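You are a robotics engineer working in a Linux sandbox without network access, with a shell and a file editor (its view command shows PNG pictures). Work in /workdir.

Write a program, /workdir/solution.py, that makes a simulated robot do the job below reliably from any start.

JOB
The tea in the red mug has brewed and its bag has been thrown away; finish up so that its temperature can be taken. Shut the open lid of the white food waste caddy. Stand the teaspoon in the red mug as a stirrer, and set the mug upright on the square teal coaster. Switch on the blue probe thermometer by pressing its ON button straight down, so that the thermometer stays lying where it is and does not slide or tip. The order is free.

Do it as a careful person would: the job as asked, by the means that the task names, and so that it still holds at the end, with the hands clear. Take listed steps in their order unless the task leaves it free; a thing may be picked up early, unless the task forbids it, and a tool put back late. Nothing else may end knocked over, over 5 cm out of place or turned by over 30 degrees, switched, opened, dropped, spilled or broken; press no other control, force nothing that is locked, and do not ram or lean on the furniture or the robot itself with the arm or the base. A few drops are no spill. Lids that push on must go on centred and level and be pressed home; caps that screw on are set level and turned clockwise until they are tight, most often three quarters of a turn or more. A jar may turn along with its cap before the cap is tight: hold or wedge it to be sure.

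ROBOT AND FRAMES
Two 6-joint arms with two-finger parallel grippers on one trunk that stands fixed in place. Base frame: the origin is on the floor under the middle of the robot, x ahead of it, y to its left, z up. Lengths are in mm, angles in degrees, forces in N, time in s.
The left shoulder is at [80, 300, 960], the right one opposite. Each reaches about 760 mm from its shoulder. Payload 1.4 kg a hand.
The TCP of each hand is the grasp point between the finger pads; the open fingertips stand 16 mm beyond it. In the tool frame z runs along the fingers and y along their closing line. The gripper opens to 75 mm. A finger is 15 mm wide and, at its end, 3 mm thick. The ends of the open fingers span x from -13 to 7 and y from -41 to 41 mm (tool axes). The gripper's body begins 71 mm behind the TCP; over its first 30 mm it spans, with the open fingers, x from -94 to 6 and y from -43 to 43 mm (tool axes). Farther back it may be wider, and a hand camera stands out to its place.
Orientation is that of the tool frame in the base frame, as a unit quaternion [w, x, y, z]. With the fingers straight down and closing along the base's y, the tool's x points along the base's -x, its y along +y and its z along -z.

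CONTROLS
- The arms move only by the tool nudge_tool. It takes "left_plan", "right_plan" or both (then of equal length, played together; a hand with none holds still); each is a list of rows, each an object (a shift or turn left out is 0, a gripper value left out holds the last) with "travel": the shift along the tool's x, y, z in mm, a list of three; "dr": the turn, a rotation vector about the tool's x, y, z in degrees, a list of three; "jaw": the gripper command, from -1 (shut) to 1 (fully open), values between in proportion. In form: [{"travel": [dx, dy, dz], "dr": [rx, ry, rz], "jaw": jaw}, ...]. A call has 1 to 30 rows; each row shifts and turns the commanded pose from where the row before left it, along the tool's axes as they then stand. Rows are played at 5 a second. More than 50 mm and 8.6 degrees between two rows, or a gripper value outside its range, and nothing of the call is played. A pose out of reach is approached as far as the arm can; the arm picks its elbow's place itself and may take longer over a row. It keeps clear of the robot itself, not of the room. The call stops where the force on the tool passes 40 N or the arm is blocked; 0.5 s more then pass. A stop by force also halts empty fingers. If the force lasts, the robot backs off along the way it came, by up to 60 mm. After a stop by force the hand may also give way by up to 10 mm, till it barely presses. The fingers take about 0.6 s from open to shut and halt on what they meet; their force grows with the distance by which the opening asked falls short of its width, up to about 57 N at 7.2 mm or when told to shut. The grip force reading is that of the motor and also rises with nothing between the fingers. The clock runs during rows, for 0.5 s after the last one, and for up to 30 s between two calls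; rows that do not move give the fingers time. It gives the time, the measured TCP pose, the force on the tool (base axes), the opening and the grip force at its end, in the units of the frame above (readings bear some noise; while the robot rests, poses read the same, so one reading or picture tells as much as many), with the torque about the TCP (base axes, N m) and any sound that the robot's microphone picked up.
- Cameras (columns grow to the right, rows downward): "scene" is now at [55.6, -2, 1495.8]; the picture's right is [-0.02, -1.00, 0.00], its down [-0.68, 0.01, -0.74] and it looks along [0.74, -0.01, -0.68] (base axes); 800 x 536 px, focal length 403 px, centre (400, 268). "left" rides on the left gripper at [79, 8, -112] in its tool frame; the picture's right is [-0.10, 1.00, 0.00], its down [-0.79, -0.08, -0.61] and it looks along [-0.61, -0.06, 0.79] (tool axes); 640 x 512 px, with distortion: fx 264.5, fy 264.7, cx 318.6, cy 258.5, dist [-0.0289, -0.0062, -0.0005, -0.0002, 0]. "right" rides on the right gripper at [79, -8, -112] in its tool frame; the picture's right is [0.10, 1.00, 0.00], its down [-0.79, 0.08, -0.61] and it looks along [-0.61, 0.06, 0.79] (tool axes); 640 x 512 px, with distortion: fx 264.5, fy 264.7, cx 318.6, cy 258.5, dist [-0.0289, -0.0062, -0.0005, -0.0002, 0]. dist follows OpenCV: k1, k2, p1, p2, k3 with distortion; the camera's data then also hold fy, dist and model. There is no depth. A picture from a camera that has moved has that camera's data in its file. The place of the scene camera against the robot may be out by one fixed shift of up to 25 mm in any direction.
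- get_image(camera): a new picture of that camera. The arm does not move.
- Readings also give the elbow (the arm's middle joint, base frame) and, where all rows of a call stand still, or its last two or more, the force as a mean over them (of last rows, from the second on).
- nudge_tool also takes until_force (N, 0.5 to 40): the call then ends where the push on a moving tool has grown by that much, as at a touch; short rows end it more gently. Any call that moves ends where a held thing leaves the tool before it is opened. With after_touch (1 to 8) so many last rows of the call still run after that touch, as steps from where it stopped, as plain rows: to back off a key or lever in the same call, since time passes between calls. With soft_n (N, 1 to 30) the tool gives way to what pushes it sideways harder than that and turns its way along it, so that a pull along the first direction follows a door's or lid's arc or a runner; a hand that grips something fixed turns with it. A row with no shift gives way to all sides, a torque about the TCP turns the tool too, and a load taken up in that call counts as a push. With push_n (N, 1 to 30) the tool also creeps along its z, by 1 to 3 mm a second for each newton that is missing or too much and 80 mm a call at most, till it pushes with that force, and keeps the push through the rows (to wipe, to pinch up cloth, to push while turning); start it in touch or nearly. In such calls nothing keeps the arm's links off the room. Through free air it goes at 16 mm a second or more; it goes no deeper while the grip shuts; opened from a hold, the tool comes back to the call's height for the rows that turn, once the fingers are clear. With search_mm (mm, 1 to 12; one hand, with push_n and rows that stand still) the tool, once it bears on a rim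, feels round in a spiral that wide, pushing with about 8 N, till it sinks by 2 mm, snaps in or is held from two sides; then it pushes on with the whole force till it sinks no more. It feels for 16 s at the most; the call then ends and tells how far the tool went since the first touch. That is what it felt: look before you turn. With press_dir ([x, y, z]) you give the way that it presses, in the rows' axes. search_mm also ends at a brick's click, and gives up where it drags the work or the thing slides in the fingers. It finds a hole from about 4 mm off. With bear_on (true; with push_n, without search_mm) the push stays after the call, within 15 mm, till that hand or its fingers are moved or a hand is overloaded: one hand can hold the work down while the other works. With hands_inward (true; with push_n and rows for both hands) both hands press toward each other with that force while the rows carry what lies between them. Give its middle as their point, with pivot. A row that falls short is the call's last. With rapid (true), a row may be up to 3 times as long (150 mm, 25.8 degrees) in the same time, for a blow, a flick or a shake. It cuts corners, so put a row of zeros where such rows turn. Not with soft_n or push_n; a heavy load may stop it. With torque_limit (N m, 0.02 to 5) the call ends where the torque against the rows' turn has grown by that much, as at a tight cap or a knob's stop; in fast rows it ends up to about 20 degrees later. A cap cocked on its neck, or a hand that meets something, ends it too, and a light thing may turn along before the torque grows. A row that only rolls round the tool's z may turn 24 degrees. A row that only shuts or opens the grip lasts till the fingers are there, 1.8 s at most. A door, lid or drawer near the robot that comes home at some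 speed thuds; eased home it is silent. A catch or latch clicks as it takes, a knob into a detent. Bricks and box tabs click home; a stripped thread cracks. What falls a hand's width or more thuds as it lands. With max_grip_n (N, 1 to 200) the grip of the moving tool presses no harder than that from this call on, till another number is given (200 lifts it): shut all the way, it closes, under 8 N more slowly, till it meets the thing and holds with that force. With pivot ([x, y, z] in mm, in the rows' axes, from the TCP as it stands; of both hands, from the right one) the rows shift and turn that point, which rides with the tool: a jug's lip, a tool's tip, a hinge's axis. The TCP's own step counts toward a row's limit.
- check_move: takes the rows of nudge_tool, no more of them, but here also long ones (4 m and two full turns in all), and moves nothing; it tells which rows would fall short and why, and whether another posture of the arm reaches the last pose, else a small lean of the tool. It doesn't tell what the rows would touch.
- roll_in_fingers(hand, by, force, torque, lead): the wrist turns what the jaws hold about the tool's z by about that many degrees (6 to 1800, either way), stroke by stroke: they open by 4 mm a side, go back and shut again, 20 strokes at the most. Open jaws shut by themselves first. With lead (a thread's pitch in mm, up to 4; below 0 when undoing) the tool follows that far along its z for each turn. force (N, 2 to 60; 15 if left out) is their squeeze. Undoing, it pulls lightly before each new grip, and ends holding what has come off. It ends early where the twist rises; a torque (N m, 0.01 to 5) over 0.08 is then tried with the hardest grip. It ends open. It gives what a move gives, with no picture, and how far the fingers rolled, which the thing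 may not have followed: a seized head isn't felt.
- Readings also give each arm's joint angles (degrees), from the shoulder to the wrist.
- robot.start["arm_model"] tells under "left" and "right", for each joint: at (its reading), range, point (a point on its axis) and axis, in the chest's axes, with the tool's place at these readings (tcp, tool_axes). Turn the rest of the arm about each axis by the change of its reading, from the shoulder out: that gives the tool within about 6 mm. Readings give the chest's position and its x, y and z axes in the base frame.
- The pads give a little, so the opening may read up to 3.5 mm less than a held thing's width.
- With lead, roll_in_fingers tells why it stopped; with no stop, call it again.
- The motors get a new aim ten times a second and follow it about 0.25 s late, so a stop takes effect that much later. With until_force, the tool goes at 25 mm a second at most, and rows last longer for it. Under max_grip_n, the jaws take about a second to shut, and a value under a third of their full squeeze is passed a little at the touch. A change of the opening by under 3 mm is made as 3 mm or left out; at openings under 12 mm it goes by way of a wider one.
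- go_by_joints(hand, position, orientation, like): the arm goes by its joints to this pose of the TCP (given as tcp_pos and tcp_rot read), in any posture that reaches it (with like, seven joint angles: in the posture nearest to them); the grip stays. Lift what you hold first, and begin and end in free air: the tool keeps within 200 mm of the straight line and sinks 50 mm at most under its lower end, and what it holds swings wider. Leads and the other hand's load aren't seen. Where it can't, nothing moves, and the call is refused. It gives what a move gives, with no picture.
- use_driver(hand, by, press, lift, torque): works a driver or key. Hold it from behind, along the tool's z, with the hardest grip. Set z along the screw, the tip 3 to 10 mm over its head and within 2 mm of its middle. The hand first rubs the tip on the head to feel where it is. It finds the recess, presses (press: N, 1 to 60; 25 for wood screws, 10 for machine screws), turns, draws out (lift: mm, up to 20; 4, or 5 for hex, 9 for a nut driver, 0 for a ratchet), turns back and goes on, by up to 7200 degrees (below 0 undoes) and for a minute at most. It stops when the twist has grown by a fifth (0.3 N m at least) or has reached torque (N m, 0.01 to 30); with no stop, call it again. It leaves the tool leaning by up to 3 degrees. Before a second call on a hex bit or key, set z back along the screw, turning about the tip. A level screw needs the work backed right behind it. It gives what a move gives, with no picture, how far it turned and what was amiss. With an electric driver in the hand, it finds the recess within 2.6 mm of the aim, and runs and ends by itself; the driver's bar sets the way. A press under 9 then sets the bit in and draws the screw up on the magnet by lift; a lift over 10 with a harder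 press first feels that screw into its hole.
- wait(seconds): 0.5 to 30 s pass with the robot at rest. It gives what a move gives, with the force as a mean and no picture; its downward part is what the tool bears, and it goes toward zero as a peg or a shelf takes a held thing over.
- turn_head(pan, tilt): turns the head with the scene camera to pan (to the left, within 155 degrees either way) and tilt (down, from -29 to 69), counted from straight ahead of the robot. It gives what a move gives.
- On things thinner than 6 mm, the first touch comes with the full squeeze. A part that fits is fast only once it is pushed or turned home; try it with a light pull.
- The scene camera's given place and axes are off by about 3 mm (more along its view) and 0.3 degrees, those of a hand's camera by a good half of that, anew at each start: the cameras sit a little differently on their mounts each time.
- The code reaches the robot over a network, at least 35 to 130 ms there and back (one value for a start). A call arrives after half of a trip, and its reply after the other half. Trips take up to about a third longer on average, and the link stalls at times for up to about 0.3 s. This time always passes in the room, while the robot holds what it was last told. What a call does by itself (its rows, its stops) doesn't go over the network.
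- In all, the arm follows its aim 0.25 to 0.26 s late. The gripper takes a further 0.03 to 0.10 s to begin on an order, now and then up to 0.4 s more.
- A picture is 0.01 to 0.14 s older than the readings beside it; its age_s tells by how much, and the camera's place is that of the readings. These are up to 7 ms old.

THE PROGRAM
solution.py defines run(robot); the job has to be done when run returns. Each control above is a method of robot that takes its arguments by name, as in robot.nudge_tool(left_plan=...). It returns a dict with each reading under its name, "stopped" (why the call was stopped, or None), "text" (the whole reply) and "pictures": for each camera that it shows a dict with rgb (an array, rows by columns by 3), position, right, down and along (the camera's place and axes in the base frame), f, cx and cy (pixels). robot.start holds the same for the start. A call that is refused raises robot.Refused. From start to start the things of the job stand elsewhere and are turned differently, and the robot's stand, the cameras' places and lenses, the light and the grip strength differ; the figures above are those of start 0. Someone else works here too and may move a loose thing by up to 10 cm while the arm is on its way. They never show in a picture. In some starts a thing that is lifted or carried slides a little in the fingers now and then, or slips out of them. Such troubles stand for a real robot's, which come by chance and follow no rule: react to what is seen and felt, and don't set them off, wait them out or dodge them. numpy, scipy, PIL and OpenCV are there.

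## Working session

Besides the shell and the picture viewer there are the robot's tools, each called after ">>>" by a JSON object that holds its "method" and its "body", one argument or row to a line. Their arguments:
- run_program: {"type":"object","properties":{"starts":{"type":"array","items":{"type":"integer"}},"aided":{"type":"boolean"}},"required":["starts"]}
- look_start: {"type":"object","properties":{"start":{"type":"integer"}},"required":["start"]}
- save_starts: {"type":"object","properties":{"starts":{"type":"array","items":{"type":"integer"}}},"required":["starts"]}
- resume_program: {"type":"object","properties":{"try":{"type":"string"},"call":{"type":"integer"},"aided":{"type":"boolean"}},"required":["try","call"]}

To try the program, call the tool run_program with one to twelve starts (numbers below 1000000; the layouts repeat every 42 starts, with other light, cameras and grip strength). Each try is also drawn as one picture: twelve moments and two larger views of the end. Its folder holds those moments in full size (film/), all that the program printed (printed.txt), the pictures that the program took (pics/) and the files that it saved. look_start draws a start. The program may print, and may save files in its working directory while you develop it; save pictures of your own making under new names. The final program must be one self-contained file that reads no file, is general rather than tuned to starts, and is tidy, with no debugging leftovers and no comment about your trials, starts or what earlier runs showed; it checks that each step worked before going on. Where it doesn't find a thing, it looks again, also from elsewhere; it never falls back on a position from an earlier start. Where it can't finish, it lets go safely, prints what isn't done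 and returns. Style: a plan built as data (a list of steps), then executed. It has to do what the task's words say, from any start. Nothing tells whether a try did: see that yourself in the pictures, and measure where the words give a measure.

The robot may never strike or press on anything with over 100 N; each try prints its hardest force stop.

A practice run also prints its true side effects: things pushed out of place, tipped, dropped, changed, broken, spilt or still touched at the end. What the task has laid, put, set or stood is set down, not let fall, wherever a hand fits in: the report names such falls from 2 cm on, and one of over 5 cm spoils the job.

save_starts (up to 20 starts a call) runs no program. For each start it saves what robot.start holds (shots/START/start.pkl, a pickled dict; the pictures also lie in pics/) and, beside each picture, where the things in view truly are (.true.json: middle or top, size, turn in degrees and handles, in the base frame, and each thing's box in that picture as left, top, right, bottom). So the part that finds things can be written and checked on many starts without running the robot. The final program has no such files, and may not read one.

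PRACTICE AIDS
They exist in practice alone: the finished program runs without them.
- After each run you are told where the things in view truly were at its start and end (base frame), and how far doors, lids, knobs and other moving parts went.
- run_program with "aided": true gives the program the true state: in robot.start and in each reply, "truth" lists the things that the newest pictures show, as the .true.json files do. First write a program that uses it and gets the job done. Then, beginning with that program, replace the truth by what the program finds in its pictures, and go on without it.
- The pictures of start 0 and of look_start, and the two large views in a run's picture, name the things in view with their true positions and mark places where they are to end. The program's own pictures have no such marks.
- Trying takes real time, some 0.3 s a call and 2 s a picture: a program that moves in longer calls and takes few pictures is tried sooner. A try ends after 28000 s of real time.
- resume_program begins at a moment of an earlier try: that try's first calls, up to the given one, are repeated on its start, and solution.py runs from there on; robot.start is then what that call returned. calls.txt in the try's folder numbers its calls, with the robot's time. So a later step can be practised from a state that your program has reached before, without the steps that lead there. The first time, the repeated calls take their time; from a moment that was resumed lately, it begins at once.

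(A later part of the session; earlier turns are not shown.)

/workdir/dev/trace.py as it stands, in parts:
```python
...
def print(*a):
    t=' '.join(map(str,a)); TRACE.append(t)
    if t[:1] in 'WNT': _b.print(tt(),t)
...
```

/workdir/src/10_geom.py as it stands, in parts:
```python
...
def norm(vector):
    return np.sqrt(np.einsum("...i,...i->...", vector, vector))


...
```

>>> {"method": "run_program", "body": {
  "starts": [4211,4219]
}}

```text
start 4211: the program ran to its end; ended at 318 s after 143 calls; force stops 0; side effects: none; picture: runs/042_start4211/film.png
truly, at the start (base frame, mm): caddy lid middle [708.0, 0.0, 1155.0], turned to 75.0 degrees (shut 0.0, open 75.0); teaspoon middle [426.0, -104.0, 905.0], turned 89.0 degrees; mug middle [584.0, -193.0, 946.0], turned -1.0 degrees; coaster middle [723.0, -272.0, 903.0], turned -97.0 degrees; probe thermometer middle [486.0, -436.0, 908.0], turned -123.0 degrees; cleaning cloth middle [521.0, 315.0, 906.0], its own corners [[493.0, 442.0, 904.0], [458.0, 206.0, 904.0], [461.0, 205.0, 906.0], [495.0, 439.0, 906.0]], 56% lying open; dishwasher door middle [430.0, 250.0, 520.0], turned to -0.0 degrees (shut 0.0, open 88.0); end cupboard door middle [409.0, -337.0, 511.0], turned to 0.0 degrees (shut 0.0, open 105.0); dish cloth middle [732.0, 398.0, 905.0], its own corners [[622.0, 503.0, 906.0], [635.0, 286.0, 904.0], [835.0, 297.0, 906.0], [822.0, 513.0, 904.0]], 100% lying open
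truly, at the end (base frame, mm): caddy lid middle [660.0, 0.0, 1145.0], turned to -0.0 degrees (shut 0.0, open 75.0); probe thermometer button middle [536.0, -359.0, 918.0], slid to -0.0 (shut 0.0, open 3.0); teaspoon middle [752.0, -259.0, 977.0], turned -171.0 degrees; mug middle [742.0, -277.0, 952.0], turned -27.0 degrees; coaster middle [723.0, -272.0, 903.0], turned -97.0 degrees; probe thermometer middle [486.0, -436.0, 908.0], turned -123.0 degrees; cleaning cloth middle [521.0, 315.0, 906.0], its own corners [[493.0, 442.0, 904.0], [458.0, 206.0, 904.0], [461.0, 205.0, 906.0], [495.0, 439.0, 906.0]], 56% lying open
truly, parts that move: caddy lid turns from 0 (shut) to 75 (open) degrees: 75 at the start, -0 to 75 on the way, -0 at the end; dishwasher door turns from 0 (shut) to 88 (open) degrees: -0 at the start, -0 to -0 on the way, -0 at the end; end cupboard door turns from 0 (shut) to 105 (open) degrees: 0 at the start, 0 to 0 on the way, 0 at the end; probe thermometer button slides from 0 (shut) to 3 (open) mm: -0 at the start, -0 to 2.9 on the way, -0 at the end
The job is done.

start 4219: the program ran to its end; ended at 560 s after 260 calls; force stops 0; side effects: none; picture: runs/042_start4219/film.png
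truly, at the start (base frame, mm): caddy lid middle [758.0, 250.0, 1155.0], turned to 75.0 degrees (shut 0.0, open 75.0); probe thermometer button middle [508.0, -132.0, 918.0], slid to -0.0 (shut 0.0, open 3.0); teaspoon middle [605.0, 71.0, 905.0], turned 160.0 degrees; mug middle [758.0, 44.0, 946.0], turned -58.0 degrees; coaster middle [701.0, -297.0, 903.0], turned 96.0 degrees; probe thermometer middle [507.0, -223.0, 908.0], turned -90.0 degrees; cleaning cloth middle [571.0, 565.0, 906.0], its own corners [[543.0, 692.0, 904.0], [508.0, 456.0, 904.0], [511.0, 455.0, 906.0], [545.0, 689.0, 906.0]], 56% lying open; food waste caddy middle [710.0, 250.0, 1008.0], turned -90.0 degrees
truly, at the end (base frame, mm): caddy lid middle [709.0, 250.0, 1145.0], turned to -0.0 degrees (shut 0.0, open 75.0); probe thermometer button middle [508.0, -132.0, 918.0], slid to -0.0 (shut 0.0, open 3.0); teaspoon middle [687.0, -293.0, 972.0], turned 0.0 degrees; mug middle [699.0, -312.0, 952.0], turned -109.0 degrees; coaster middle [701.0, -297.0, 903.0], turned 96.0 degrees; probe thermometer middle [507.0, -224.0, 908.0], turned -90.0 degrees; cleaning cloth middle [571.0, 565.0, 906.0], its own corners [[543.0, 692.0, 904.0], [508.0, 456.0, 904.0], [511.0, 455.0, 906.0], [545.0, 689.0, 906.0]], 56% lying open
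truly, parts that move: caddy lid turns from 0 (shut) to 75 (open) degrees: 75 at the start, -0 to 75 on the way, -0 at the end; probe thermometer button slides from 0 (shut) to 3 (open) mm: -0 at the start, -0 to 3 on the way, -0 at the end; end cupboard door turns from 0 (shut) to 105 (open) degrees: 0 at the start, 0 to 0 on the way, 0 at the end
While trying to stand the teaspoon in the mug: the left arm was stopped (stopped in row 7 (left hand): the held thing left the tool; the commanded pose is now the measured one)
The job is done.
```

```bash
cd /workdir && cat src/*.py | cmp - solution.py && echo clean; ls runs | grep -c start84
```

```text
clean
1
```

>>> {"method": "run_program", "body": {
  "starts": [8402,8404,8406,8407,8411,8413,8419,8421,8422,8429,8434,8438]
}}

```text
start 8402: the program ran to its end; ended at 353 s after 156 calls; force stops 0; side effects: none; picture: runs/043_start8402/film.png
truly, at the start (base frame, mm): caddy lid middle [758.0, 150.0, 1155.0], turned to 75.0 degrees (shut 0.0, open 75.0); probe thermometer button middle [505.0, -184.0, 918.0], slid to -0.0 (shut 0.0, open 3.0); teaspoon middle [526.0, 79.0, 905.0], turned 162.0 degrees; mug middle [534.0, -42.0, 946.0], turned 46.0 degrees; coaster middle [723.0, -271.0, 903.0], turned -129.0 degrees; probe thermometer middle [483.0, -273.0, 908.0], turned -104.0 degrees; cleaning cloth middle [571.0, 465.0, 906.0], its own corners [[543.0, 592.0, 904.0], [508.0, 356.0, 904.0], [511.0, 355.0, 906.0], [545.0, 589.0, 906.0]], 56% lying open; dishwasher door middle [480.0, 400.0, 520.0], turned to -0.0 degrees (shut 0.0, open 88.0); end cupboard door middle [459.0, -187.0, 511.0], turned to 0.0 degrees (shut 0.0, open 105.0); food waste caddy middle [710.0, 150.0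, 1008.0], turned -90.0 degrees
truly, at the end (base frame, mm): caddy lid middle [710.0, 150.0, 1145.0], turned to -0.0 degrees (shut 0.0, open 75.0); probe thermometer button middle [505.0, -184.0, 918.0], slid to -0.0 (shut 0.0, open 3.0); teaspoon middle [706.0, -269.0, 971.0], turned 8.0 degrees; mug middle [743.0, -271.0, 952.0], turned -7.0 degrees; coaster middle [723.0, -271.0, 903.0], turned -129.0 degrees; probe thermometer middle [483.0, -273.0, 908.0], turned -104.0 degrees; cleaning cloth middle [571.0, 465.0, 906.0], its own corners [[543.0, 592.0, 904.0], [508.0, 356.0, 904.0], [511.0, 355.0, 906.0], [545.0, 589.0, 906.0]], 56% lying open
truly, parts that move: caddy lid turns from 0 (shut) to 75 (open) degrees: 75 at the start, -0 to 75 on the way, -0 at the end; probe thermometer button slides from 0 (shut) to 3 (open) mm: -0 at the start, -0 to 3 on the way, -0 at the end; dishwasher door turns from 0 (shut) to 88 (open) degrees: -0 at the start, -0 to -0 on the way, -0 at the end; end cupboard door turns from 0 (shut) to 105 (open) degrees: 0 at the start, 0 to 0 on the way, 0 at the end
The job is done.

start 8404: the program ran to its end; ended at 380 s after 176 calls; force stops 0; side effects: none; picture: runs/043_start8404/film.png
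truly, at the start (base frame, mm): caddy lid middle [708.0, 200.0, 1155.0], turned to 75.0 degrees (shut 0.0, open 75.0); probe thermometer button middle [448.0, -229.0, 918.0], slid to -0.0 (shut 0.0, open 3.0); teaspoon middle [433.0, -21.0, 905.0], turned -150.0 degrees; mug middle [684.0, 20.0, 946.0], turned 161.0 degrees; coaster middle [636.0, -284.0, 903.0], turned 78.0 degrees; probe thermometer middle [481.0, -314.0, 908.0], turned -68.0 degrees; cleaning cloth middle [521.0, 515.0, 906.0], its own corners [[493.0, 642.0, 904.0], [458.0, 406.0, 904.0], [461.0, 405.0, 906.0], [495.0, 639.0, 906.0]], 56% lying open; food waste caddy middle [660.0, 200.0, 1008.0], turned -90.0 degrees; dishwasher door middle [430.0, 450.0, 520.0], turned to -0.0 degrees (shut 0.0, open 88.0); end cupboard door middle [409.0, -137.0, 511.0], turned to 0.0 degrees (shut 0.0, open 105.0)
truly, at the end (base frame, mm): caddy lid middle [661.0, 200.0, 1145.0], turned to -0.0 degrees (shut 0.0, open 75.0); probe thermometer button middle [447.0, -229.0, 918.0], slid to -0.0 (shut 0.0, open 3.0); teaspoon middle [658.0, -280.0, 973.0], turned -160.0 degrees; mug middle [621.0, -280.0, 952.0], turned 159.0 degrees; coaster middle [636.0, -284.0, 903.0], turned 78.0 degrees; probe thermometer middle [481.0, -314.0, 908.0], turned -68.0 degrees; cleaning cloth middle [521.0, 515.0, 906.0], its own corners [[493.0, 642.0, 904.0], [458.0, 406.0, 904.0], [461.0, 405.0, 906.0], [495.0, 639.0, 906.0]], 56% lying open
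truly, parts that move: caddy lid turns from 0 (shut) to 75 (open) degrees: 75 at the start, -0 to 75 on the way, -0 at the end; probe thermometer button slides from 0 (shut) to 3 (open) mm: -0 at the start, -0 to 3 on the way, -0 at the end; dishwasher door turns from 0 (shut) to 88 (open) degrees: -0 at the start, -0 to -0 on the way, -0 at the end; end cupboard door turns from 0 (shut) to 105 (open) degrees: 0 at the start, 0 to 0 on the way, 0 at the end
The job is done.

start 8406: the program ran to its end; ended at 393 s after 180 calls; force stops 0; side effects: none; picture: runs/043_start8406/film.png
truly, at the start (base frame, mm): caddy lid middle [708.0, 200.0, 1155.0], turned to 75.0 degrees (shut 0.0, open 75.0); probe thermometer button middle [457.0, -107.0, 918.0], slid to -0.0 (shut 0.0, open 3.0); teaspoon middle [423.0, 69.0, 905.0], turned 121.0 degrees; mug middle [706.0, -37.0, 946.0], turned -15.0 degrees; coaster middle [540.0, -173.0, 903.0], turned 172.0 degrees; probe thermometer middle [450.0, -198.0, 908.0], turned -94.0 degrees; cleaning cloth middle [521.0, 515.0, 906.0], its own corners [[493.0, 642.0, 904.0], [458.0, 406.0, 904.0], [461.0, 405.0, 906.0], [495.0, 639.0, 906.0]], 56% lying open; food waste caddy middle [660.0, 200.0, 1008.0], turned -90.0 degrees; dishwasher door middle [430.0, 450.0, 520.0], turned to -0.0 degrees (shut 0.0, open 88.0); end cupboard door middle [409.0, -137.0, 511.0], turned to 0.0 degrees (shut 0.0, open 105.0)
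truly, at the end (base frame, mm): caddy lid middle [659.0, 200.0, 1145.0], turned to -0.0 degrees (shut 0.0, open 75.0); probe thermometer button middle [457.0, -107.0, 918.0], slid to -0.0 (shut 0.0, open 3.0); teaspoon middle [547.0, -198.0, 975.0], turned 108.0 degrees; mug middle [556.0, -180.0, 952.0], turned -17.0 degrees; coaster middle [540.0, -173.0, 903.0], turned 172.0 degrees; probe thermometer middle [450.0, -198.0, 908.0], turned -94.0 degrees; cleaning cloth middle [521.0, 515.0, 906.0], its own corners [[493.0, 642.0, 904.0], [458.0, 406.0, 904.0], [461.0, 405.0, 906.0], [495.0, 639.0, 906.0]], 56% lying open
truly, parts that move: caddy lid turns from 0 (shut) to 75 (open) degrees: 75 at the start, -0 to 75 on the way, -0 at the end; probe thermometer button slides from 0 (shut) to 3 (open) mm: -0 at the start, -0 to 3 on the way, -0 at the end; dishwasher door turns from 0 (shut) to 88 (open) degrees: -0 at the start, -0 to -0 on the way, -0 at the end; end cupboard door turns from 0 (shut) to 105 (open) degrees: 0 at the start, 0 to 0 on the way, 0 at the end
The job is done.

start 8407: the program ran to its end; ended at 871 s after 350 calls; force stops 0; side effects: none; picture: runs/043_start8407/film.png
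truly, at the start (base frame, mm): caddy lid middle [758.0, 250.0, 1155.0], turned to 75.0 degrees (shut 0.0, open 75.0); probe thermometer button middle [538.0, -48.0, 918.0], slid to -0.0 (shut 0.0, open 3.0); teaspoon middle [453.0, 20.0, 905.0], turned 120.0 degrees; mug middle [710.0, 94.0, 946.0], turned -176.0 degrees; coaster middle [699.0, -172.0, 903.0], turned 59.0 degrees; probe thermometer middle [541.0, -139.0, 908.0], turned -88.0 degrees; cleaning cloth middle [571.0, 565.0, 906.0], its own corners [[543.0, 692.0, 904.0], [508.0, 456.0, 904.0], [511.0, 455.0, 906.0], [545.0, 689.0, 906.0]], 56% lying open; food waste caddy middle [710.0, 250.0, 1008.0], turned -90.0 degrees; dishwasher door middle [480.0, 500.0, 520.0], turned to -0.0 degrees (shut 0.0, open 88.0)
truly, at the end (base frame, mm): caddy lid middle [709.0, 250.0, 1145.0], turned to -0.0 degrees (shut 0.0, open 75.0); probe thermometer button middle [538.0, -48.0, 918.0], slid to -0.0 (shut 0.0, open 3.0); teaspoon middle [726.0, -160.0, 977.0], turned -168.0 degrees; mug middle [704.0, -148.0, 952.0], turned 77.0 degrees; coaster middle [706.0, -169.0, 903.0], turned 53.0 degrees; probe thermometer middle [541.0, -139.0, 908.0], turned -88.0 degrees; cleaning cloth middle [571.0, 565.0, 906.0], its own corners [[543.0, 692.0, 904.0], [508.0, 456.0, 904.0], [511.0, 455.0, 906.0], [545.0, 689.0, 906.0]], 56% lying open
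truly, parts that move: caddy lid turns from 0 (shut) to 75 (open) degrees: 75 at the start, -0 to 75 on the way, -0 at the end; probe thermometer button slides from 0 (shut) to 3 (open) mm: -0 at the start, -0 to 3 on the way, -0 at the end; dishwasher door turns from 0 (shut) to 88 (open) degrees: -0 at the start, -0 to -0 on the way, -0 at the end; end cupboard door turns from 0 (shut) to 105 (open) degrees: 0 at the start, 0 to 0 on the way, 0 at the end
While trying to set the mug on the coaster: the mug is not where it was
While trying to set the mug on the coaster: the right arm was stopped (stopped in row 11 (right hand): the held thing left the tool; the commanded pose is now the measured one)
While trying to set the mug on the coaster: the mug is not where it was
While trying to set the mug on the coaster: the mug is not where it was
While trying to set the mug on the coaster: cannot get a close view of the mug
While trying to set the mug on the coaster: cannot get a close view of the mug
While trying to set the mug on the coaster: cannot get a close view of the mug
While trying to stand the teaspoon in the mug: the left arm was stopped (stopped in row 4 (left hand): the held thing left the tool; the commanded pose is now the measured one)
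The job is done.

start 8411: the program ran to its end; ended at 347 s after 146 calls; force stops 0; side effects: none; picture: runs/043_start8411/film.png
truly, at the start (base frame, mm): caddy lid middle [708.0, 0.0, 1155.0], turned to 75.0 degrees (shut 0.0, open 75.0); teaspoon middle [426.0, -104.0, 905.0], turned 89.0 degrees; mug middle [584.0, -193.0, 946.0], turned -1.0 degrees; coaster middle [723.0, -272.0, 903.0], turned -97.0 degrees; probe thermometer middle [486.0, -436.0, 908.0], turned -123.0 degrees; cleaning cloth middle [521.0, 315.0, 906.0], its own corners [[493.0, 442.0, 904.0], [458.0, 206.0, 904.0], [461.0, 205.0, 906.0], [495.0, 439.0, 906.0]], 56% lying open; dishwasher door middle [430.0, 250.0, 520.0], turned to -0.0 degrees (shut 0.0, open 88.0); end cupboard door middle [409.0, -337.0, 511.0], turned to 0.0 degrees (shut 0.0, open 105.0); dish cloth middle [732.0, 398.0, 905.0], its own corners [[622.0, 503.0, 906.0], [635.0, 286.0, 904.0], [835.0, 297.0, 906.0], [822.0, 513.0, 904.0]], 100% lying open
truly, at the end (base frame, mm): caddy lid middle [659.0, 1.0, 1145.0], turned to -0.0 degrees (shut 0.0, open 75.0); probe thermometer button middle [536.0, -359.0, 918.0], slid to -0.0 (shut 0.0, open 3.0); teaspoon middle [748.0, -272.0, 975.0], turned -173.0 degrees; mug middle [738.0, -284.0, 952.0], turned -36.0 degrees; coaster middle [723.0, -272.0, 903.0], turned -97.0 degrees; probe thermometer middle [486.0, -436.0, 908.0], turned -123.0 degrees; cleaning cloth middle [521.0, 315.0, 906.0], its own corners [[493.0, 442.0, 904.0], [458.0, 206.0, 904.0], [461.0, 205.0, 906.0], [495.0, 439.0, 906.0]], 56% lying open
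truly, parts that move: caddy lid turns from 0 (shut) to 75 (open) degrees: 75 at the start, -0 to 75 on the way, -0 at the end; dishwasher door turns from 0 (shut) to 88 (open) degrees: -0 at the start, -0 to -0 on the way, -0 at the end; end cupboard door turns from 0 (shut) to 105 (open) degrees: 0 at the start, 0 to 0 on the way, 0 at the end; probe thermometer button slides from 0 (shut) to 3 (open) mm: -0 at the start, -0 to 3 on the way, -0 at the end
The job is done.

start 8413: the program ran to its end; ended at 369 s after 154 calls; force stops 0; side effects: none; picture: runs/043_start8413/film.png
truly, at the start (base frame, mm): caddy lid middle [708.0, 150.0, 1155.0], turned to 75.0 degrees (shut 0.0, open 75.0); probe thermometer button middle [453.0, -252.0, 918.0], slid to -0.0 (shut 0.0, open 3.0); teaspoon middle [457.0, 74.0, 905.0], turned -90.0 degrees; mug middle [558.0, -50.0, 946.0], turned 105.0 degrees; coaster middle [578.0, -246.0, 903.0], turned -26.0 degrees; probe thermometer middle [431.0, -341.0, 908.0], turned -104.0 degrees; cleaning cloth middle [521.0, 465.0, 906.0], its own corners [[493.0, 592.0, 904.0], [458.0, 356.0, 904.0], [461.0, 355.0, 906.0], [495.0, 589.0, 906.0]], 56% lying open; dishwasher door middle [430.0, 400.0, 520.0], turned to -0.0 degrees (shut 0.0, open 88.0); food waste caddy middle [660.0, 150.0, 1008.0], turned -90.0 degrees; end cupboard door middle [409.0, -187.0, 511.0], turned to 0.0 degrees (shut 0.0, open 105.0)
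truly, at the end (base frame, mm): caddy lid middle [659.0, 150.0, 1145.0], turned to -0.0 degrees (shut 0.0, open 75.0); probe thermometer button middle [453.0, -252.0, 918.0], slid to -0.0 (shut 0.0, open 3.0); teaspoon middle [598.0, -250.0, 973.0], turned 161.0 degrees; mug middle [589.0, -229.0, 952.0], turned 57.0 degrees; coaster middle [578.0, -246.0, 903.0], turned -26.0 degrees; probe thermometer middle [431.0, -341.0, 908.0], turned -104.0 degrees; cleaning cloth middle [521.0, 465.0, 906.0], its own corners [[493.0, 592.0, 904.0], [458.0, 356.0, 904.0], [461.0, 355.0, 906.0], [495.0, 589.0, 906.0]], 56% lying open
truly, parts that move: caddy lid turns from 0 (shut) to 75 (open) degrees: 75 at the start, -0 to 75 on the way, -0 at the end; probe thermometer button slides from 0 (shut) to 3 (open) mm: -0 at the start, -0 to 3 on the way, -0 at the end; dishwasher door turns from 0 (shut) to 88 (open) degrees: -0 at the start, -0 to -0 on the way, -0 at the end; end cupboard door turns from 0 (shut) to 105 (open) degrees: 0 at the start, 0 to 0 on the way, 0 at the end
The job is done.

start 8419: the program ran to its end; ended at 644 s after 285 calls; force stops 2, the hardest at 40 N; side effects: none; picture: runs/043_start8419/film.png
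truly, at the start (base frame, mm): caddy lid middle [758.0, 250.0, 1155.0], turned to 75.0 degrees (shut 0.0, open 75.0); probe thermometer button middle [508.0, -132.0, 918.0], slid to -0.0 (shut 0.0, open 3.0); teaspoon middle [605.0, 71.0, 905.0], turned 160.0 degrees; mug middle [758.0, 44.0, 946.0], turned -58.0 degrees; coaster middle [701.0, -297.0, 903.0], turned 96.0 degrees; probe thermometer middle [507.0, -223.0, 908.0], turned -90.0 degrees; cleaning cloth middle [571.0, 565.0, 906.0], its own corners [[543.0, 692.0, 904.0], [508.0, 456.0, 904.0], [511.0, 455.0, 906.0], [545.0, 689.0, 906.0]], 56% lying open; food waste caddy middle [710.0, 250.0, 1008.0], turned -90.0 degrees
truly, at the end (base frame, mm): caddy lid middle [710.0, 250.0, 1145.0], turned to -0.0 degrees (shut 0.0, open 75.0); probe thermometer button middle [507.0, -132.0, 918.0], slid to -0.0 (shut 0.0, open 3.0); teaspoon middle [730.0, -292.0, 976.0], turned -178.0 degrees; mug middle [708.0, -314.0, 952.0], turned -77.0 degrees; coaster middle [701.0, -297.0, 903.0], turned 96.0 degrees; probe thermometer middle [507.0, -224.0, 908.0], turned -90.0 degrees; cleaning cloth middle [571.0, 565.0, 906.0], its own corners [[543.0, 692.0, 904.0], [508.0, 456.0, 904.0], [511.0, 455.0, 906.0], [545.0, 689.0, 906.0]], 56% lying open
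truly, parts that move: caddy lid turns from 0 (shut) to 75 (open) degrees: 75 at the start, -0 to 75 on the way, -0 at the end; probe thermometer button slides from 0 (shut) to 3 (open) mm: -0 at the start, -0 to 2.6 on the way, -0 at the end; end cupboard door turns from 0 (shut) to 105 (open) degrees: 0 at the start, 0 to 0 on the way, 0 at the end
While trying to set the mug on the coaster: the left arm was stopped (stopped in row 5 (left hand): the arm was blocked; the commanded pose is now the measured one)
While trying to set the mug on the coaster: the left arm was stopped (stopped in row 10 (left hand): the force on the tool passed its limit at 40 N (the readings are from after the stop); the commanded pose is now the measured one)
The job is done.

start 8421: the program ran to its end; ended at 430 s after 202 calls; force stops 0; side effects: none; picture: runs/043_start8421/film.png
truly, at the start (base frame, mm): caddy lid middle [708.0, 200.0, 1155.0], turned to 75.0 degrees (shut 0.0, open 75.0); probe thermometer button middle [452.0, -140.0, 918.0], slid to -0.0 (shut 0.0, open 3.0); teaspoon middle [493.0, 74.0, 905.0], turned -17.0 degrees; mug middle [644.0, -60.0, 946.0], turned 8.0 degrees; coaster middle [617.0, -244.0, 903.0], turned -155.0 degrees; probe thermometer middle [476.0, -228.0, 908.0], turned -75.0 degrees; cleaning cloth middle [521.0, 515.0, 906.0], its own corners [[493.0, 642.0, 904.0], [458.0, 406.0, 904.0], [461.0, 405.0, 906.0], [495.0, 639.0, 906.0]], 56% lying open; food waste caddy middle [660.0, 200.0, 1008.0], turned -90.0 degrees; dishwasher door middle [430.0, 450.0, 520.0], turned to -0.0 degrees (shut 0.0, open 88.0); end cupboard door middle [409.0, -137.0, 511.0], turned to 0.0 degrees (shut 0.0, open 105.0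)
truly, at the end (base frame, mm): caddy lid middle [659.0, 200.0, 1145.0], turned to -0.0 degrees (shut 0.0, open 75.0); probe thermometer button middle [452.0, -140.0, 918.0], slid to -0.0 (shut 0.0, open 3.0); teaspoon middle [647.0, -239.0, 976.0], turned -170.0 degrees; mug middle [640.0, -244.0, 952.0], turned -3.0 degrees; coaster middle [618.0, -244.0, 903.0], turned -155.0 degrees; probe thermometer middle [476.0, -228.0, 908.0], turned -75.0 degrees; cleaning cloth middle [521.0, 515.0, 906.0], its own corners [[493.0, 642.0, 904.0], [458.0, 406.0, 904.0], [461.0, 405.0, 906.0], [495.0, 639.0, 906.0]], 56% lying open
truly, parts that move: caddy lid turns from 0 (shut) to 75 (open) degrees: 75 at the start, -0 to 75 on the way, -0 at the end; probe thermometer button slides from 0 (shut) to 3 (open) mm: -0 at the start, -0 to 3 on the way, -0 at the end; dishwasher door turns from 0 (shut) to 88 (open) degrees: -0 at the start, -0 to -0 on the way, -0 at the end; end cupboard door turns from 0 (shut) to 105 (open) degrees: 0 at the start, 0 to 0 on the way, 0 at the end
The job is done.

start 8422: the program ran to its end; ended at 570 s after 253 calls; force stops 0; side effects: none; picture: runs/043_start8422/film.png
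truly, at the start (base frame, mm): caddy lid middle [758.0, 350.0, 1155.0], turned to 75.0 degrees (shut 0.0, open 75.0); probe thermometer button middle [430.0, -108.0, 918.0], slid to -0.0 (shut 0.0, open 3.0); teaspoon middle [600.0, 119.0, 905.0], turned -168.0 degrees; mug middle [728.0, 167.0, 946.0], turned 93.0 degrees; coaster middle [743.0, -64.0, 903.0], turned -55.0 degrees; probe thermometer middle [491.0, -40.0, 908.0], turned 48.0 degrees; food waste caddy middle [710.0, 350.0, 1008.0], turned -90.0 degrees
truly, at the end (base frame, mm): caddy lid middle [709.0, 349.0, 1145.0], turned to -0.0 degrees (shut 0.0, open 75.0); probe thermometer button middle [430.0, -108.0, 918.0], slid to -0.0 (shut 0.0, open 3.0); teaspoon middle [730.0, -71.0, 966.0], turned 23.0 degrees; mug middle [724.0, -56.0, 952.0], turned 140.0 degrees; coaster middle [750.0, -68.0, 903.0], turned -55.0 degrees; probe thermometer middle [491.0, -40.0, 908.0], turned 48.0 degrees; cleaning cloth middle [571.0, 665.0, 906.0], its own corners [[543.0, 792.0, 904.0], [508.0, 556.0, 904.0], [511.0, 555.0, 906.0], [545.0, 789.0, 906.0]], 56% lying open
truly, parts that move: caddy lid turns from 0 (shut) to 75 (open) degrees: 75 at the start, -0 to 75 on the way, -0 at the end; probe thermometer button slides from 0 (shut) to 3 (open) mm: -0 at the start, -0 to 3 on the way, -0 at the end; end cupboard door turns from 0 (shut) to 105 (open) degrees: 0 at the start, 0 to 0 on the way, 0 at the end
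While trying to set the mug on the coaster: the left arm was stopped (stopped in row 2 (left hand): the arm was blocked; the commanded pose is now the measured one)
While trying to stand the teaspoon in the mug: the left arm was stopped (stopped in row 19 (left hand): the held thing left the tool; the commanded pose is now the measured one)
The job is done.

start 8429: the program ran to its end; ended at 489 s after 225 calls; force stops 0; side effects: none; picture: runs/043_start8429/film.png
truly, at the start (base frame, mm): caddy lid middle [758.0, 200.0, 1155.0], turned to 75.0 degrees (shut 0.0, open 75.0); probe thermometer button middle [475.0, -94.0, 918.0], slid to -0.0 (shut 0.0, open 3.0); teaspoon middle [549.0, 175.0, 905.0], turned 29.0 degrees; mug middle [724.0, -114.0, 946.0], turned -46.0 degrees; coaster middle [695.0, -267.0, 903.0], turned -124.0 degrees; probe thermometer middle [472.0, -185.0, 908.0], turned -92.0 degrees; cleaning cloth middle [571.0, 515.0, 906.0], its own corners [[543.0, 642.0, 904.0], [508.0, 406.0, 904.0], [511.0, 405.0, 906.0], [545.0, 639.0, 906.0]], 56% lying open; food waste caddy middle [710.0, 200.0, 1008.0], turned -90.0 degrees; dishwasher door middle [480.0, 450.0, 520.0], turned to -0.0 degrees (shut 0.0, open 88.0); end cupboard door middle [459.0, -137.0, 511.0], turned to 0.0 degrees (shut 0.0, open 105.0)
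truly, at the end (base frame, mm): caddy lid middle [709.0, 200.0, 1145.0], turned to -0.0 degrees (shut 0.0, open 75.0); probe thermometer button middle [475.0, -94.0, 918.0], slid to -0.0 (shut 0.0, open 3.0); teaspoon middle [682.0, -269.0, 970.0], turned 14.0 degrees; mug middle [712.0, -277.0, 952.0], turned -40.0 degrees; coaster middle [696.0, -267.0, 903.0], turned -124.0 degrees; probe thermometer middle [472.0, -185.0, 908.0], turned -92.0 degrees; cleaning cloth middle [571.0, 515.0, 906.0], its own corners [[543.0, 642.0, 904.0], [508.0, 406.0, 904.0], [511.0, 405.0, 906.0], [545.0, 639.0, 906.0]], 56% lying open
truly, parts that move: caddy lid turns from 0 (shut) to 75 (open) degrees: 75 at the start, -0 to 75 on the way, -0 at the end; probe thermometer button slides from 0 (shut) to 3 (open) mm: -0 at the start, -0 to 3 on the way, -0 at the end; dishwasher door turns from 0 (shut) to 88 (open) degrees: -0 at the start, -0 to -0 on the way, -0 at the end; end cupboard door turns from 0 (shut) to 105 (open) degrees: 0 at the start, 0 to 0 on the way, 0 at the end
The job is done.

start 8434: the program ran to its end; ended at 545 s after 239 calls; force stops 0; side effects: none; picture: runs/043_start8434/film.png
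truly, at the start (base frame, mm): caddy lid middle [808.0, 300.0, 1155.0], turned to 75.0 degrees (shut 0.0, open 75.0); probe thermometer button middle [584.0, -143.0, 918.0], slid to -0.0 (shut 0.0, open 3.0); teaspoon middle [495.0, 5.0, 905.0], turned -81.0 degrees; mug middle [650.0, 52.0, 946.0], turned -46.0 degrees; coaster middle [682.0, -113.0, 903.0], turned 96.0 degrees; probe thermometer middle [552.0, -228.0, 908.0], turned -110.0 degrees; food waste caddy middle [760.0, 300.0, 1008.0], turned -90.0 degrees; cleaning cloth middle [621.0, 615.0, 906.0], its own corners [[593.0, 742.0, 904.0], [558.0, 506.0, 904.0], [561.0, 505.0, 906.0], [595.0, 739.0, 906.0]], 56% lying open
truly, at the end (base frame, mm): caddy lid middle [760.0, 300.0, 1145.0], turned to -0.0 degrees (shut 0.0, open 75.0); probe thermometer button middle [584.0, -143.0, 918.0], slid to -0.0 (shut 0.0, open 3.0); teaspoon middle [679.0, -102.0, 966.0], turned -45.0 degrees; mug middle [687.0, -127.0, 952.0], turned -85.0 degrees; coaster middle [683.0, -113.0, 903.0], turned 96.0 degrees; probe thermometer middle [552.0, -228.0, 908.0], turned -110.0 degrees; cleaning cloth middle [621.0, 615.0, 906.0], its own corners [[593.0, 742.0, 904.0], [558.0, 506.0, 904.0], [561.0, 505.0, 906.0], [595.0, 739.0, 906.0]], 56% lying open
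truly, parts that move: caddy lid turns from 0 (shut) to 75 (open) degrees: 75 at the start, -0 to 75 on the way, -0 at the end; probe thermometer button slides from 0 (shut) to 3 (open) mm: -0 at the start, -0 to 3 on the way, -0 at the end; end cupboard door turns from 0 (shut) to 105 (open) degrees: 0 at the start, 0 to 0 on the way, 0 at the end
While trying to set the mug on the coaster: the left arm was stopped (stopped in row 5 (left hand): the held thing left the tool; the commanded pose is now the measured one)
The job is done.

start 8438: the program ran to its end; ended at 427 s after 204 calls; force stops 0; side effects: none; picture: runs/043_start8438/film.png
truly, at the start (base frame, mm): caddy lid middle [758.0, 150.0, 1155.0], turned to 75.0 degrees (shut 0.0, open 75.0); probe thermometer button middle [544.0, -221.0, 918.0], slid to -0.0 (shut 0.0, open 3.0); teaspoon middle [510.0, -65.0, 905.0], turned -61.0 degrees; mug middle [665.0, -189.0, 946.0], turned -1.0 degrees; coaster middle [696.0, -352.0, 903.0], turned -120.0 degrees; probe thermometer middle [523.0, -310.0, 908.0], turned -103.0 degrees; cleaning cloth middle [571.0, 465.0, 906.0], its own corners [[543.0, 592.0, 904.0], [508.0, 356.0, 904.0], [511.0, 355.0, 906.0], [545.0, 589.0, 906.0]], 56% lying open; dishwasher door middle [480.0, 400.0, 520.0], turned to -0.0 degrees (shut 0.0, open 88.0); end cupboard door middle [459.0, -187.0, 511.0], turned to 0.0 degrees (shut 0.0, open 105.0); food waste caddy middle [710.0, 150.0, 1008.0], turned -90.0 degrees
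truly, at the end (base frame, mm): caddy lid middle [709.0, 150.0, 1145.0], turned to -0.0 degrees (shut 0.0, open 75.0); probe thermometer button middle [544.0, -221.0, 918.0], slid to -0.0 (shut 0.0, open 3.0); teaspoon middle [718.0, -353.0, 972.0], turned 168.0 degrees; mug middle [717.0, -355.0, 952.0], turned -17.0 degrees; coaster middle [696.0, -352.0, 903.0], turned -119.0 degrees; probe thermometer middle [523.0, -310.0, 908.0], turned -103.0 degrees; cleaning cloth middle [571.0, 465.0, 906.0], its own corners [[543.0, 592.0, 904.0], [508.0, 356.0, 904.0], [511.0, 355.0, 906.0], [545.0, 589.0, 906.0]], 56% lying open
truly, parts that move: caddy lid turns from 0 (shut) to 75 (open) degrees: 75 at the start, -0 to 75 on the way, -0 at the end; probe thermometer button slides from 0 (shut) to 3 (open) mm: -0 at the start, -0 to 3 on the way, -0 at the end; dishwasher door turns from 0 (shut) to 88 (open) degrees: -0 at the start, -0 to -0 on the way, -0 at the end; end cupboard door turns from 0 (shut) to 105 (open) degrees: 0 at the start, 0 to 0 on the way, 0 at the end
While trying to stand the teaspoon in the mug: the spoon is not where it was
The job is done.
```

```bash
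cd /workdir && ls runs | grep start84 | tr '\n' ' '; echo; python3 - <<'E'
import numpy as np
# start: mug middle xy, yaw, coaster xy, spoon xyz
D={8402:(743,-271,-7,723,-271,706,-269,971),8404:(621,-280,159,636,-284,658,-280,973),8406:(556,-180,-17,540,-173,547,-198,975),
8407:(704,-148,77,706,-169,726,-160,977),8411:(738,-284,-36,723,-272,748,-272,975),8413:(589,-229,57,578,-246,598,-250,973),
8419:(708,-314,-77,701,-297,730,-292,976),8421:(640,-244,-3,618,-244,647,-239,976),8422:(724,-56,140,750,-68,730,-71,966),
8429:(712,-277,-40,696,-267,682,-269,970),8434:(687,-127,-85,683,-113,679,-102,966),8438:(717,-355,-17,696,-352,718,-353,972)}
for k,(x,y,a,cx,cy,sx,sy,sz) in D.items():
    b=np.array([x,y])-19.5*np.array([np.cos(np.radians(a)),np.sin(np.radians(a))])
    print(k,'mug off coaster middle %.0f mm'%np.linalg.norm(b-[cx,cy]),'spoon middle from mug axis %.0f mm'%np.linalg.norm(b-[sx,sy]),'z',sz)
E
cat dev/ends.py; python3 dev/ends.py 043
```

```text
033_start84 043_start8402 043_start8404 043_start8406 043_start8407 043_start8411 043_start8413 043_start8419 043_start8421 043_start8422 043_start8429 043_start8434 043_start8438 
8402 mug off coaster middle 2 mm spoon middle from mug axis 18 mm z 971
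8404 mug off coaster middle 4 mm spoon middle from mug axis 20 mm z 973
8406 mug off coaster middle 3 mm spoon middle from mug axis 26 mm z 975
8407 mug off coaster middle 7 mm spoon middle from mug axis 27 mm z 977
8411 mug off coaster middle 1 mm spoon middle from mug axis 26 mm z 975
8413 mug off coaster middle 1 mm spoon middle from mug axis 20 mm z 973
8419 mug off coaster middle 3 mm spoon middle from mug axis 27 mm z 976
8421 mug off coaster middle 3 mm spoon middle from mug axis 27 mm z 976
8422 mug off coaster middle 11 mm spoon middle from mug axis 9 mm z 966
8429 mug off coaster middle 3 mm spoon middle from mug axis 16 mm z 970
8434 mug off coaster middle 6 mm spoon middle from mug axis 8 mm z 966
8438 mug off coaster middle 4 mm spoon middle from mug axis 20 mm z 972
# ends.py RUNPREFIX -> the mug and the caddy in each try's last frame
import cv2,glob,sys,numpy as np
ims=[]
for d in sorted(sum([glob.glob(f'/workdir/runs/{a}*') for a in sys.argv[1:]],[])):
    im=cv2.imread(sorted(glob.glob(d+'/film/*.png'))[-1]); h,w=im.shape[:2]
    c=im[int(.17*h):int(.68*h),int(.24*w):int(.86*w)]; c=(255*(c/255.)**.8).astype(np.uint8)
    c=cv2.resize(c,(560,int(560*c.shape[0]/c.shape[1])),interpolation=cv2.INTER_CUBIC); cv2.putText(c,d.split('_')[-1],(4,16),0,.55,(0,255,0),2); ims.append(c)
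while len(ims)%3: ims.append(ims[0]*0)
cv2.imwrite('/tmp/s.png',np.vstack([np.hstack(ims[i:i+3]) for i in range(0,len(ims),3)]))
```

View /tmp/s.png

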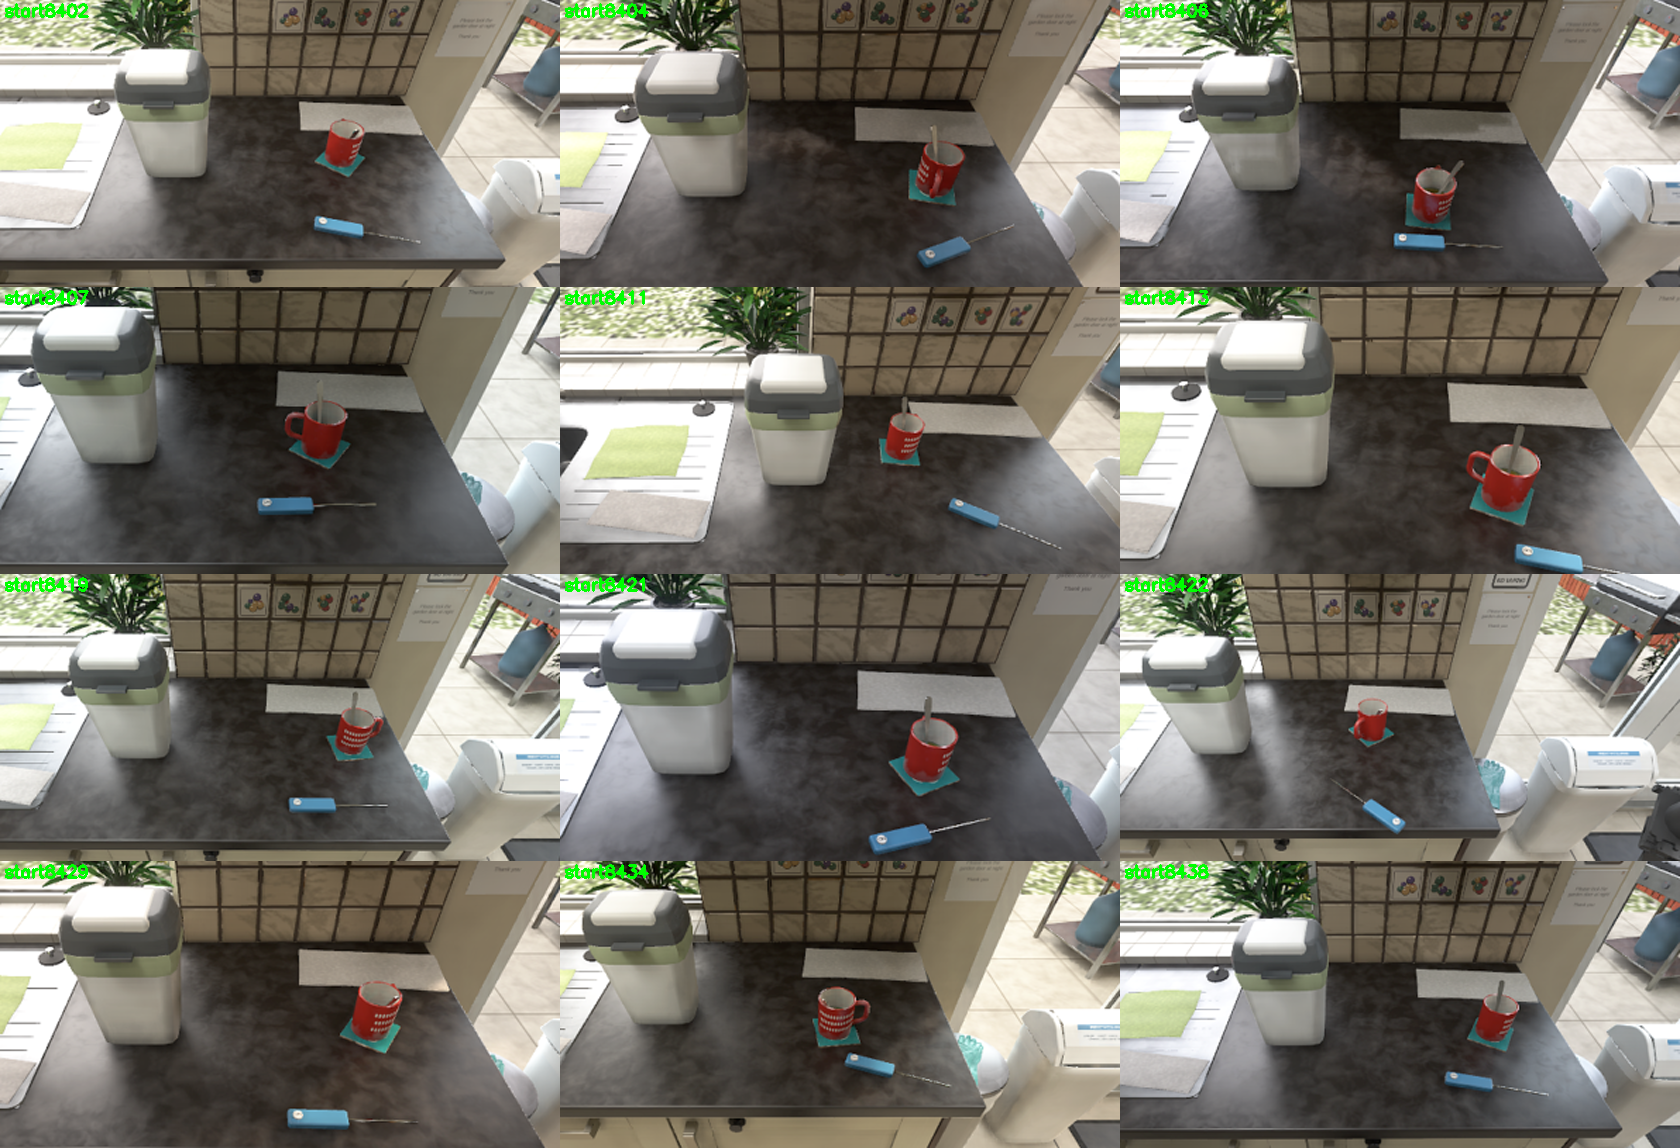

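View /workdir/runs/043_start8407/film.png

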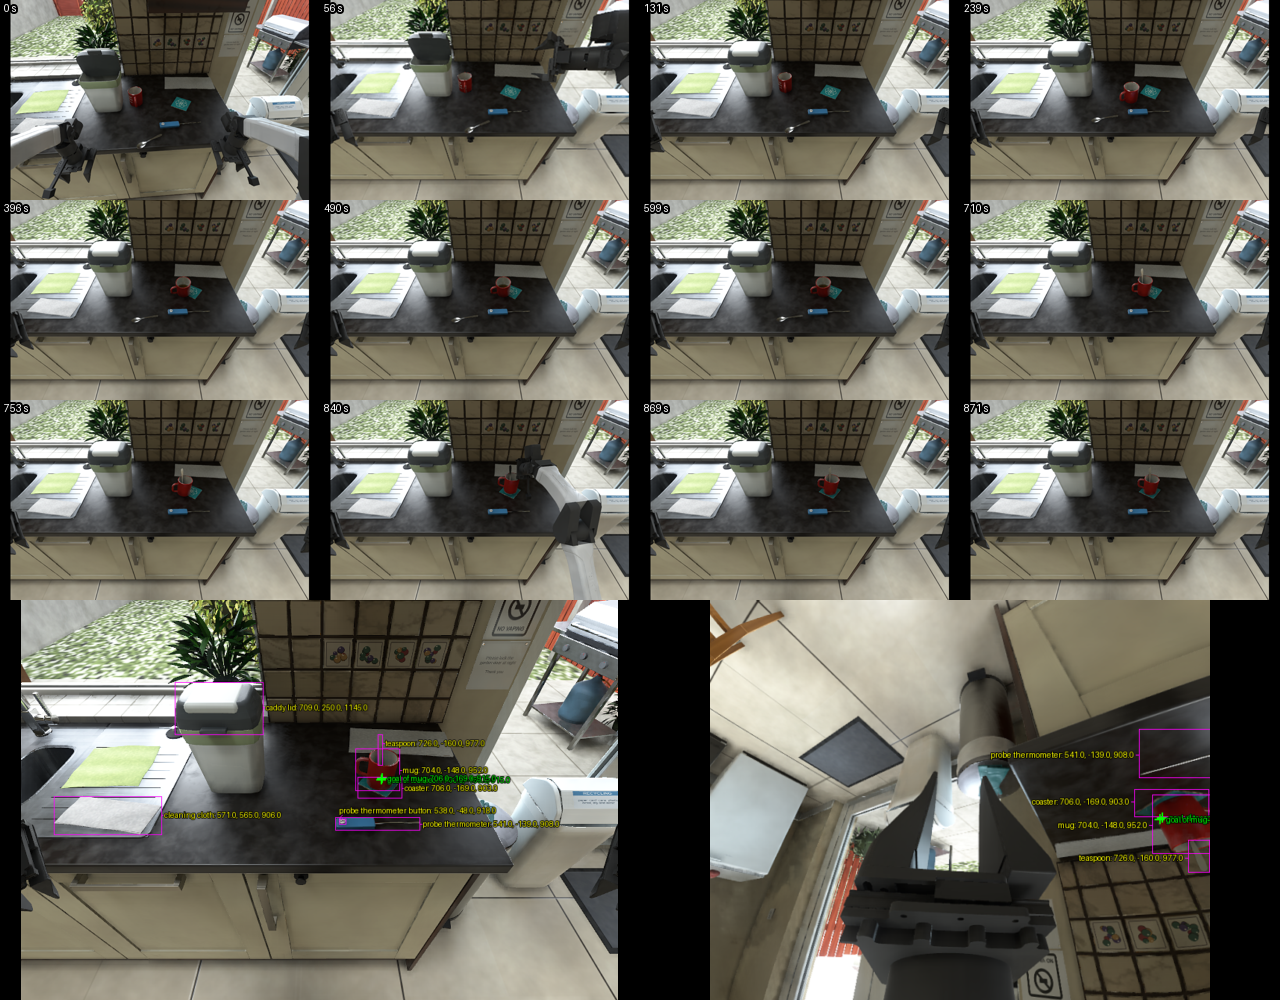

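```bash
cd /workdir && cat src/30_view.py | sed -n 1,60p; ls runs/043_start8407/pics/*.png | xargs -n1 basename | tr '\n' ' '; echo; grep get_image runs/043_start8407/calls.txt | awk '{printf "%s:%s ",$1,$2}'; echo; cat runs/043_start8407/pics/$(ls runs/043_start8407/pics | grep right.json | tail -8 | head -1)
```

```text
# ---------------------------------------------------------------- pictures

def without_cast(rgb):
    """The picture with its pale colours made grey on the whole."""
    pixels = rgb[::4, ::4].reshape(-1, 3)
    high, low = pixels.max(axis=1), pixels.min(axis=1)
    pale = pixels[(low > 0.78 * high) & (low > 40) & (high < 240)]
    return rgb * np.median(pale.mean(axis=1, keepdims=True) / pale, axis=0) if len(pale) > 100 else rgb


class View:
    """A picture with its camera."""

    def __init__(self, picture):
        self.rgb = np.ascontiguousarray(picture["rgb"])
        axes = np.stack([picture["right"], picture["down"], picture["along"]], axis=1)
        self.pose = Pose(np.array(picture["position"], float), Rotation.from_matrix(axes).as_matrix())
        self.focal = np.array([picture["f"], picture.get("fy", picture["f"])])
        self.centre = np.array([picture["cx"], picture["cy"]]) - 0.5
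        self.radial = np.array(picture.get("dist", np.zeros(5)))[:2]
        self.clear = np.ones(self.rgb.shape[:2], np.uint8)
        self.smooth = cv2.GaussianBlur(without_cast(self.rgb.astype(np.float32)), (0, 0), 0.6)

    def stretch(self, xy):
        r2 = np.minimum((xy ** 2).sum(-1, keepdims=True), 3.0)
        return 1 + self.radial[0] * r2 + self.radial[1] * r2 ** 2

    def project(self, points):
        local = self.pose.local(points)
        xy = local[..., :2] / np.maximum(local[..., 2:], 1e-3)
        return self.centre + self.focal * xy * self.stretch(xy)

    def rays(self, pixels):
        xy = seen = (np.asarray(pixels, float) - self.centre) / self.focal
        for _ in range(6):
            xy = seen / self.stretch(xy)
        return vectors(xy[..., 0], xy[..., 1], 1) @ self.pose.rot.T

    def on_level(self, pixels, height):
        """Where the pixels' rays meet a level plane."""
        rays = self.rays(pixels)
        return self.pose.pos + rays * (height - self.pose.pos[2]) / np.minimum(rays[..., 2:], -1e-3)

    def colours(self, pixels):
        return sample(self.smooth, pixels)

    def shows(self, pixels):
        """Whether pixels lie in the picture and are not covered by the robot."""
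        return sample(self.clear, pixels) > 0

    def hide(self, points, margin=0):
        """Marks the convex hull of points as covered."""
        ahead = points[self.pose.local(points)[:, 2] > 5]
        if len(ahead) > 2:
            hull = cv2.convexHull(np.clip(self.project(ahead), -4000, 4000).astype(np.int32))
            cv2.fillConvexPoly(self.clear, hull, 0)
            cv2.polylines(self.clear, [hull], True, 0, 2 * margin + 1)

000_left.png 000_right.png 000_scene.png 003_left.png 006_left.png 008_left.png 013_right.png 016_right.png 018_right.png 022_scene.png 023_scene.png 024_scene.png 025_scene.png 026_scene.png 027_scene.png 028_scene.png 031_right.png 037_left.png 050_scene.png 053_right.png 064_scene.png 066_left.png 069_scene.png 071_left.png 074_left.png 076_scene.png 078_right.png 082_left.png 086_right.png 092_left.png 100_left.png 103_left.png 104_scene.png 114_scene.png 116_right.png 118_right.png 122_right.png 124_scene.png 126_right.png 128_right.png 131_right.png 139_right.png 146_scene.png 148_right.png 152_left.png 155_right.png 158_scene.png 160_right.png 162_right.png 164_right.png 167_scene.png 169_right.png 172_right.png 175_scene.png 177_right.png 179_right.png 181_scene.png 183_right.png 185_scene.png 187_left.png 189_scene.png 191_right.png 193_scene.png 195_left.png 198_right.png 201_scene.png 203_right.png 205_right.png 207_scene.png 208_scene.png 210_right.png 212_right.png 214_scene.png 216_left.png 218_scene.png 220_right.png 222_scene.png 223_scene.png 225_left.png 229_left.png 237_left.png 243_scene.png 245_left.png 249_right.png 260_right.png 262_right.png 263_scene.png 271_scene.png 273_right.png 275_right.png 278_right.png 287_right.png 290_right.png 291_scene.png 299_scene.png 300_scene.png 301_scene.png 302_scene.png 304_right.png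 307_right.png 318_scene.png 320_left.png 322_scene.png 324_right.png 328_right.png 334_right.png 337_right.png 338_scene.png 348_scene.png 350_right.png 352_right.png 354_right.png 366_right.png 368_right.png 369_scene.png 377_scene.png 379_right.png 381_scene.png 382_scene.png 383_scene.png 384_scene.png 
3:4.0 5:6.9 7:11.8 11:18.2 13:21.2 15:26.1 18:29.6 19:29.7 20:31.2 21:34.6 22:43.1 23:46.7 24:48.2 26:56.1 30:71.5 39:97.0 41:104.6 49:130.5 51:135.2 53:139.3 55:145.8 57:152.2 59:157.4 61:164.2 64:174.5 67:188.5 71:205.6 79:215.5 81:221.8 82:222.9 91:239.3 93:245.7 95:249.3 98:256.6 100:263.9 102:270.7 104:274.1 106:278.6 114:288.6 120:307.1 122:314.1 125:328.6 128:342.5 130:349.2 132:355.9 134:363.0 136:366.2 138:373.6 140:380.3 143:388.0 145:396.2 147:403.1 149:407.9 151:415.9 153:423.8 155:431.4 157:439.4 159:447.5 161:454.0 163:460.3 165:469.0 168:483.4 170:489.7 172:497.0 174:501.2 176:508.9 177:511.2 179:518.1 181:519.9 183:526.9 185:535.2 187:544.0 189:552.0 191:559.9 192:562.2 194:569.5 198:578.3 206:588.2 211:598.7 213:605.9 217:620.0 227:632.1 229:637.2 230:637.3 238:652.8 240:660.0 242:663.3 245:671.3 254:682.3 256:688.8 257:689.3 265:709.9 266:711.3 267:713.9 268:714.6 270:720.8 273:726.6 284:744.3 286:749.2 288:753.4 290:759.4 294:768.8 300:776.5 303:786.0 304:787.7 314:803.4 316:810.0 318:813.4 320:817.8 332:831.7 334:838.7 335:840.1 343:856.5 345:862.1 347:867.7 348:868.8 349:870.7 350:871.3 
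{"position": [580.8, -207.2, 970.1], "right": [-0.3081, 0.943, -0.1258], "down": [-0.2444, 0.0494, 0.9684], "along": [0.9194, 0.3292, 0.2153], "f": 264.5, "cx": 318.6, "cy": 258.5, "fy": 264.7, "dist": [-0.0289, -0.0062, -0.0005, -0.0002, 0], "model": "radial", "age_s": 0.039}
```

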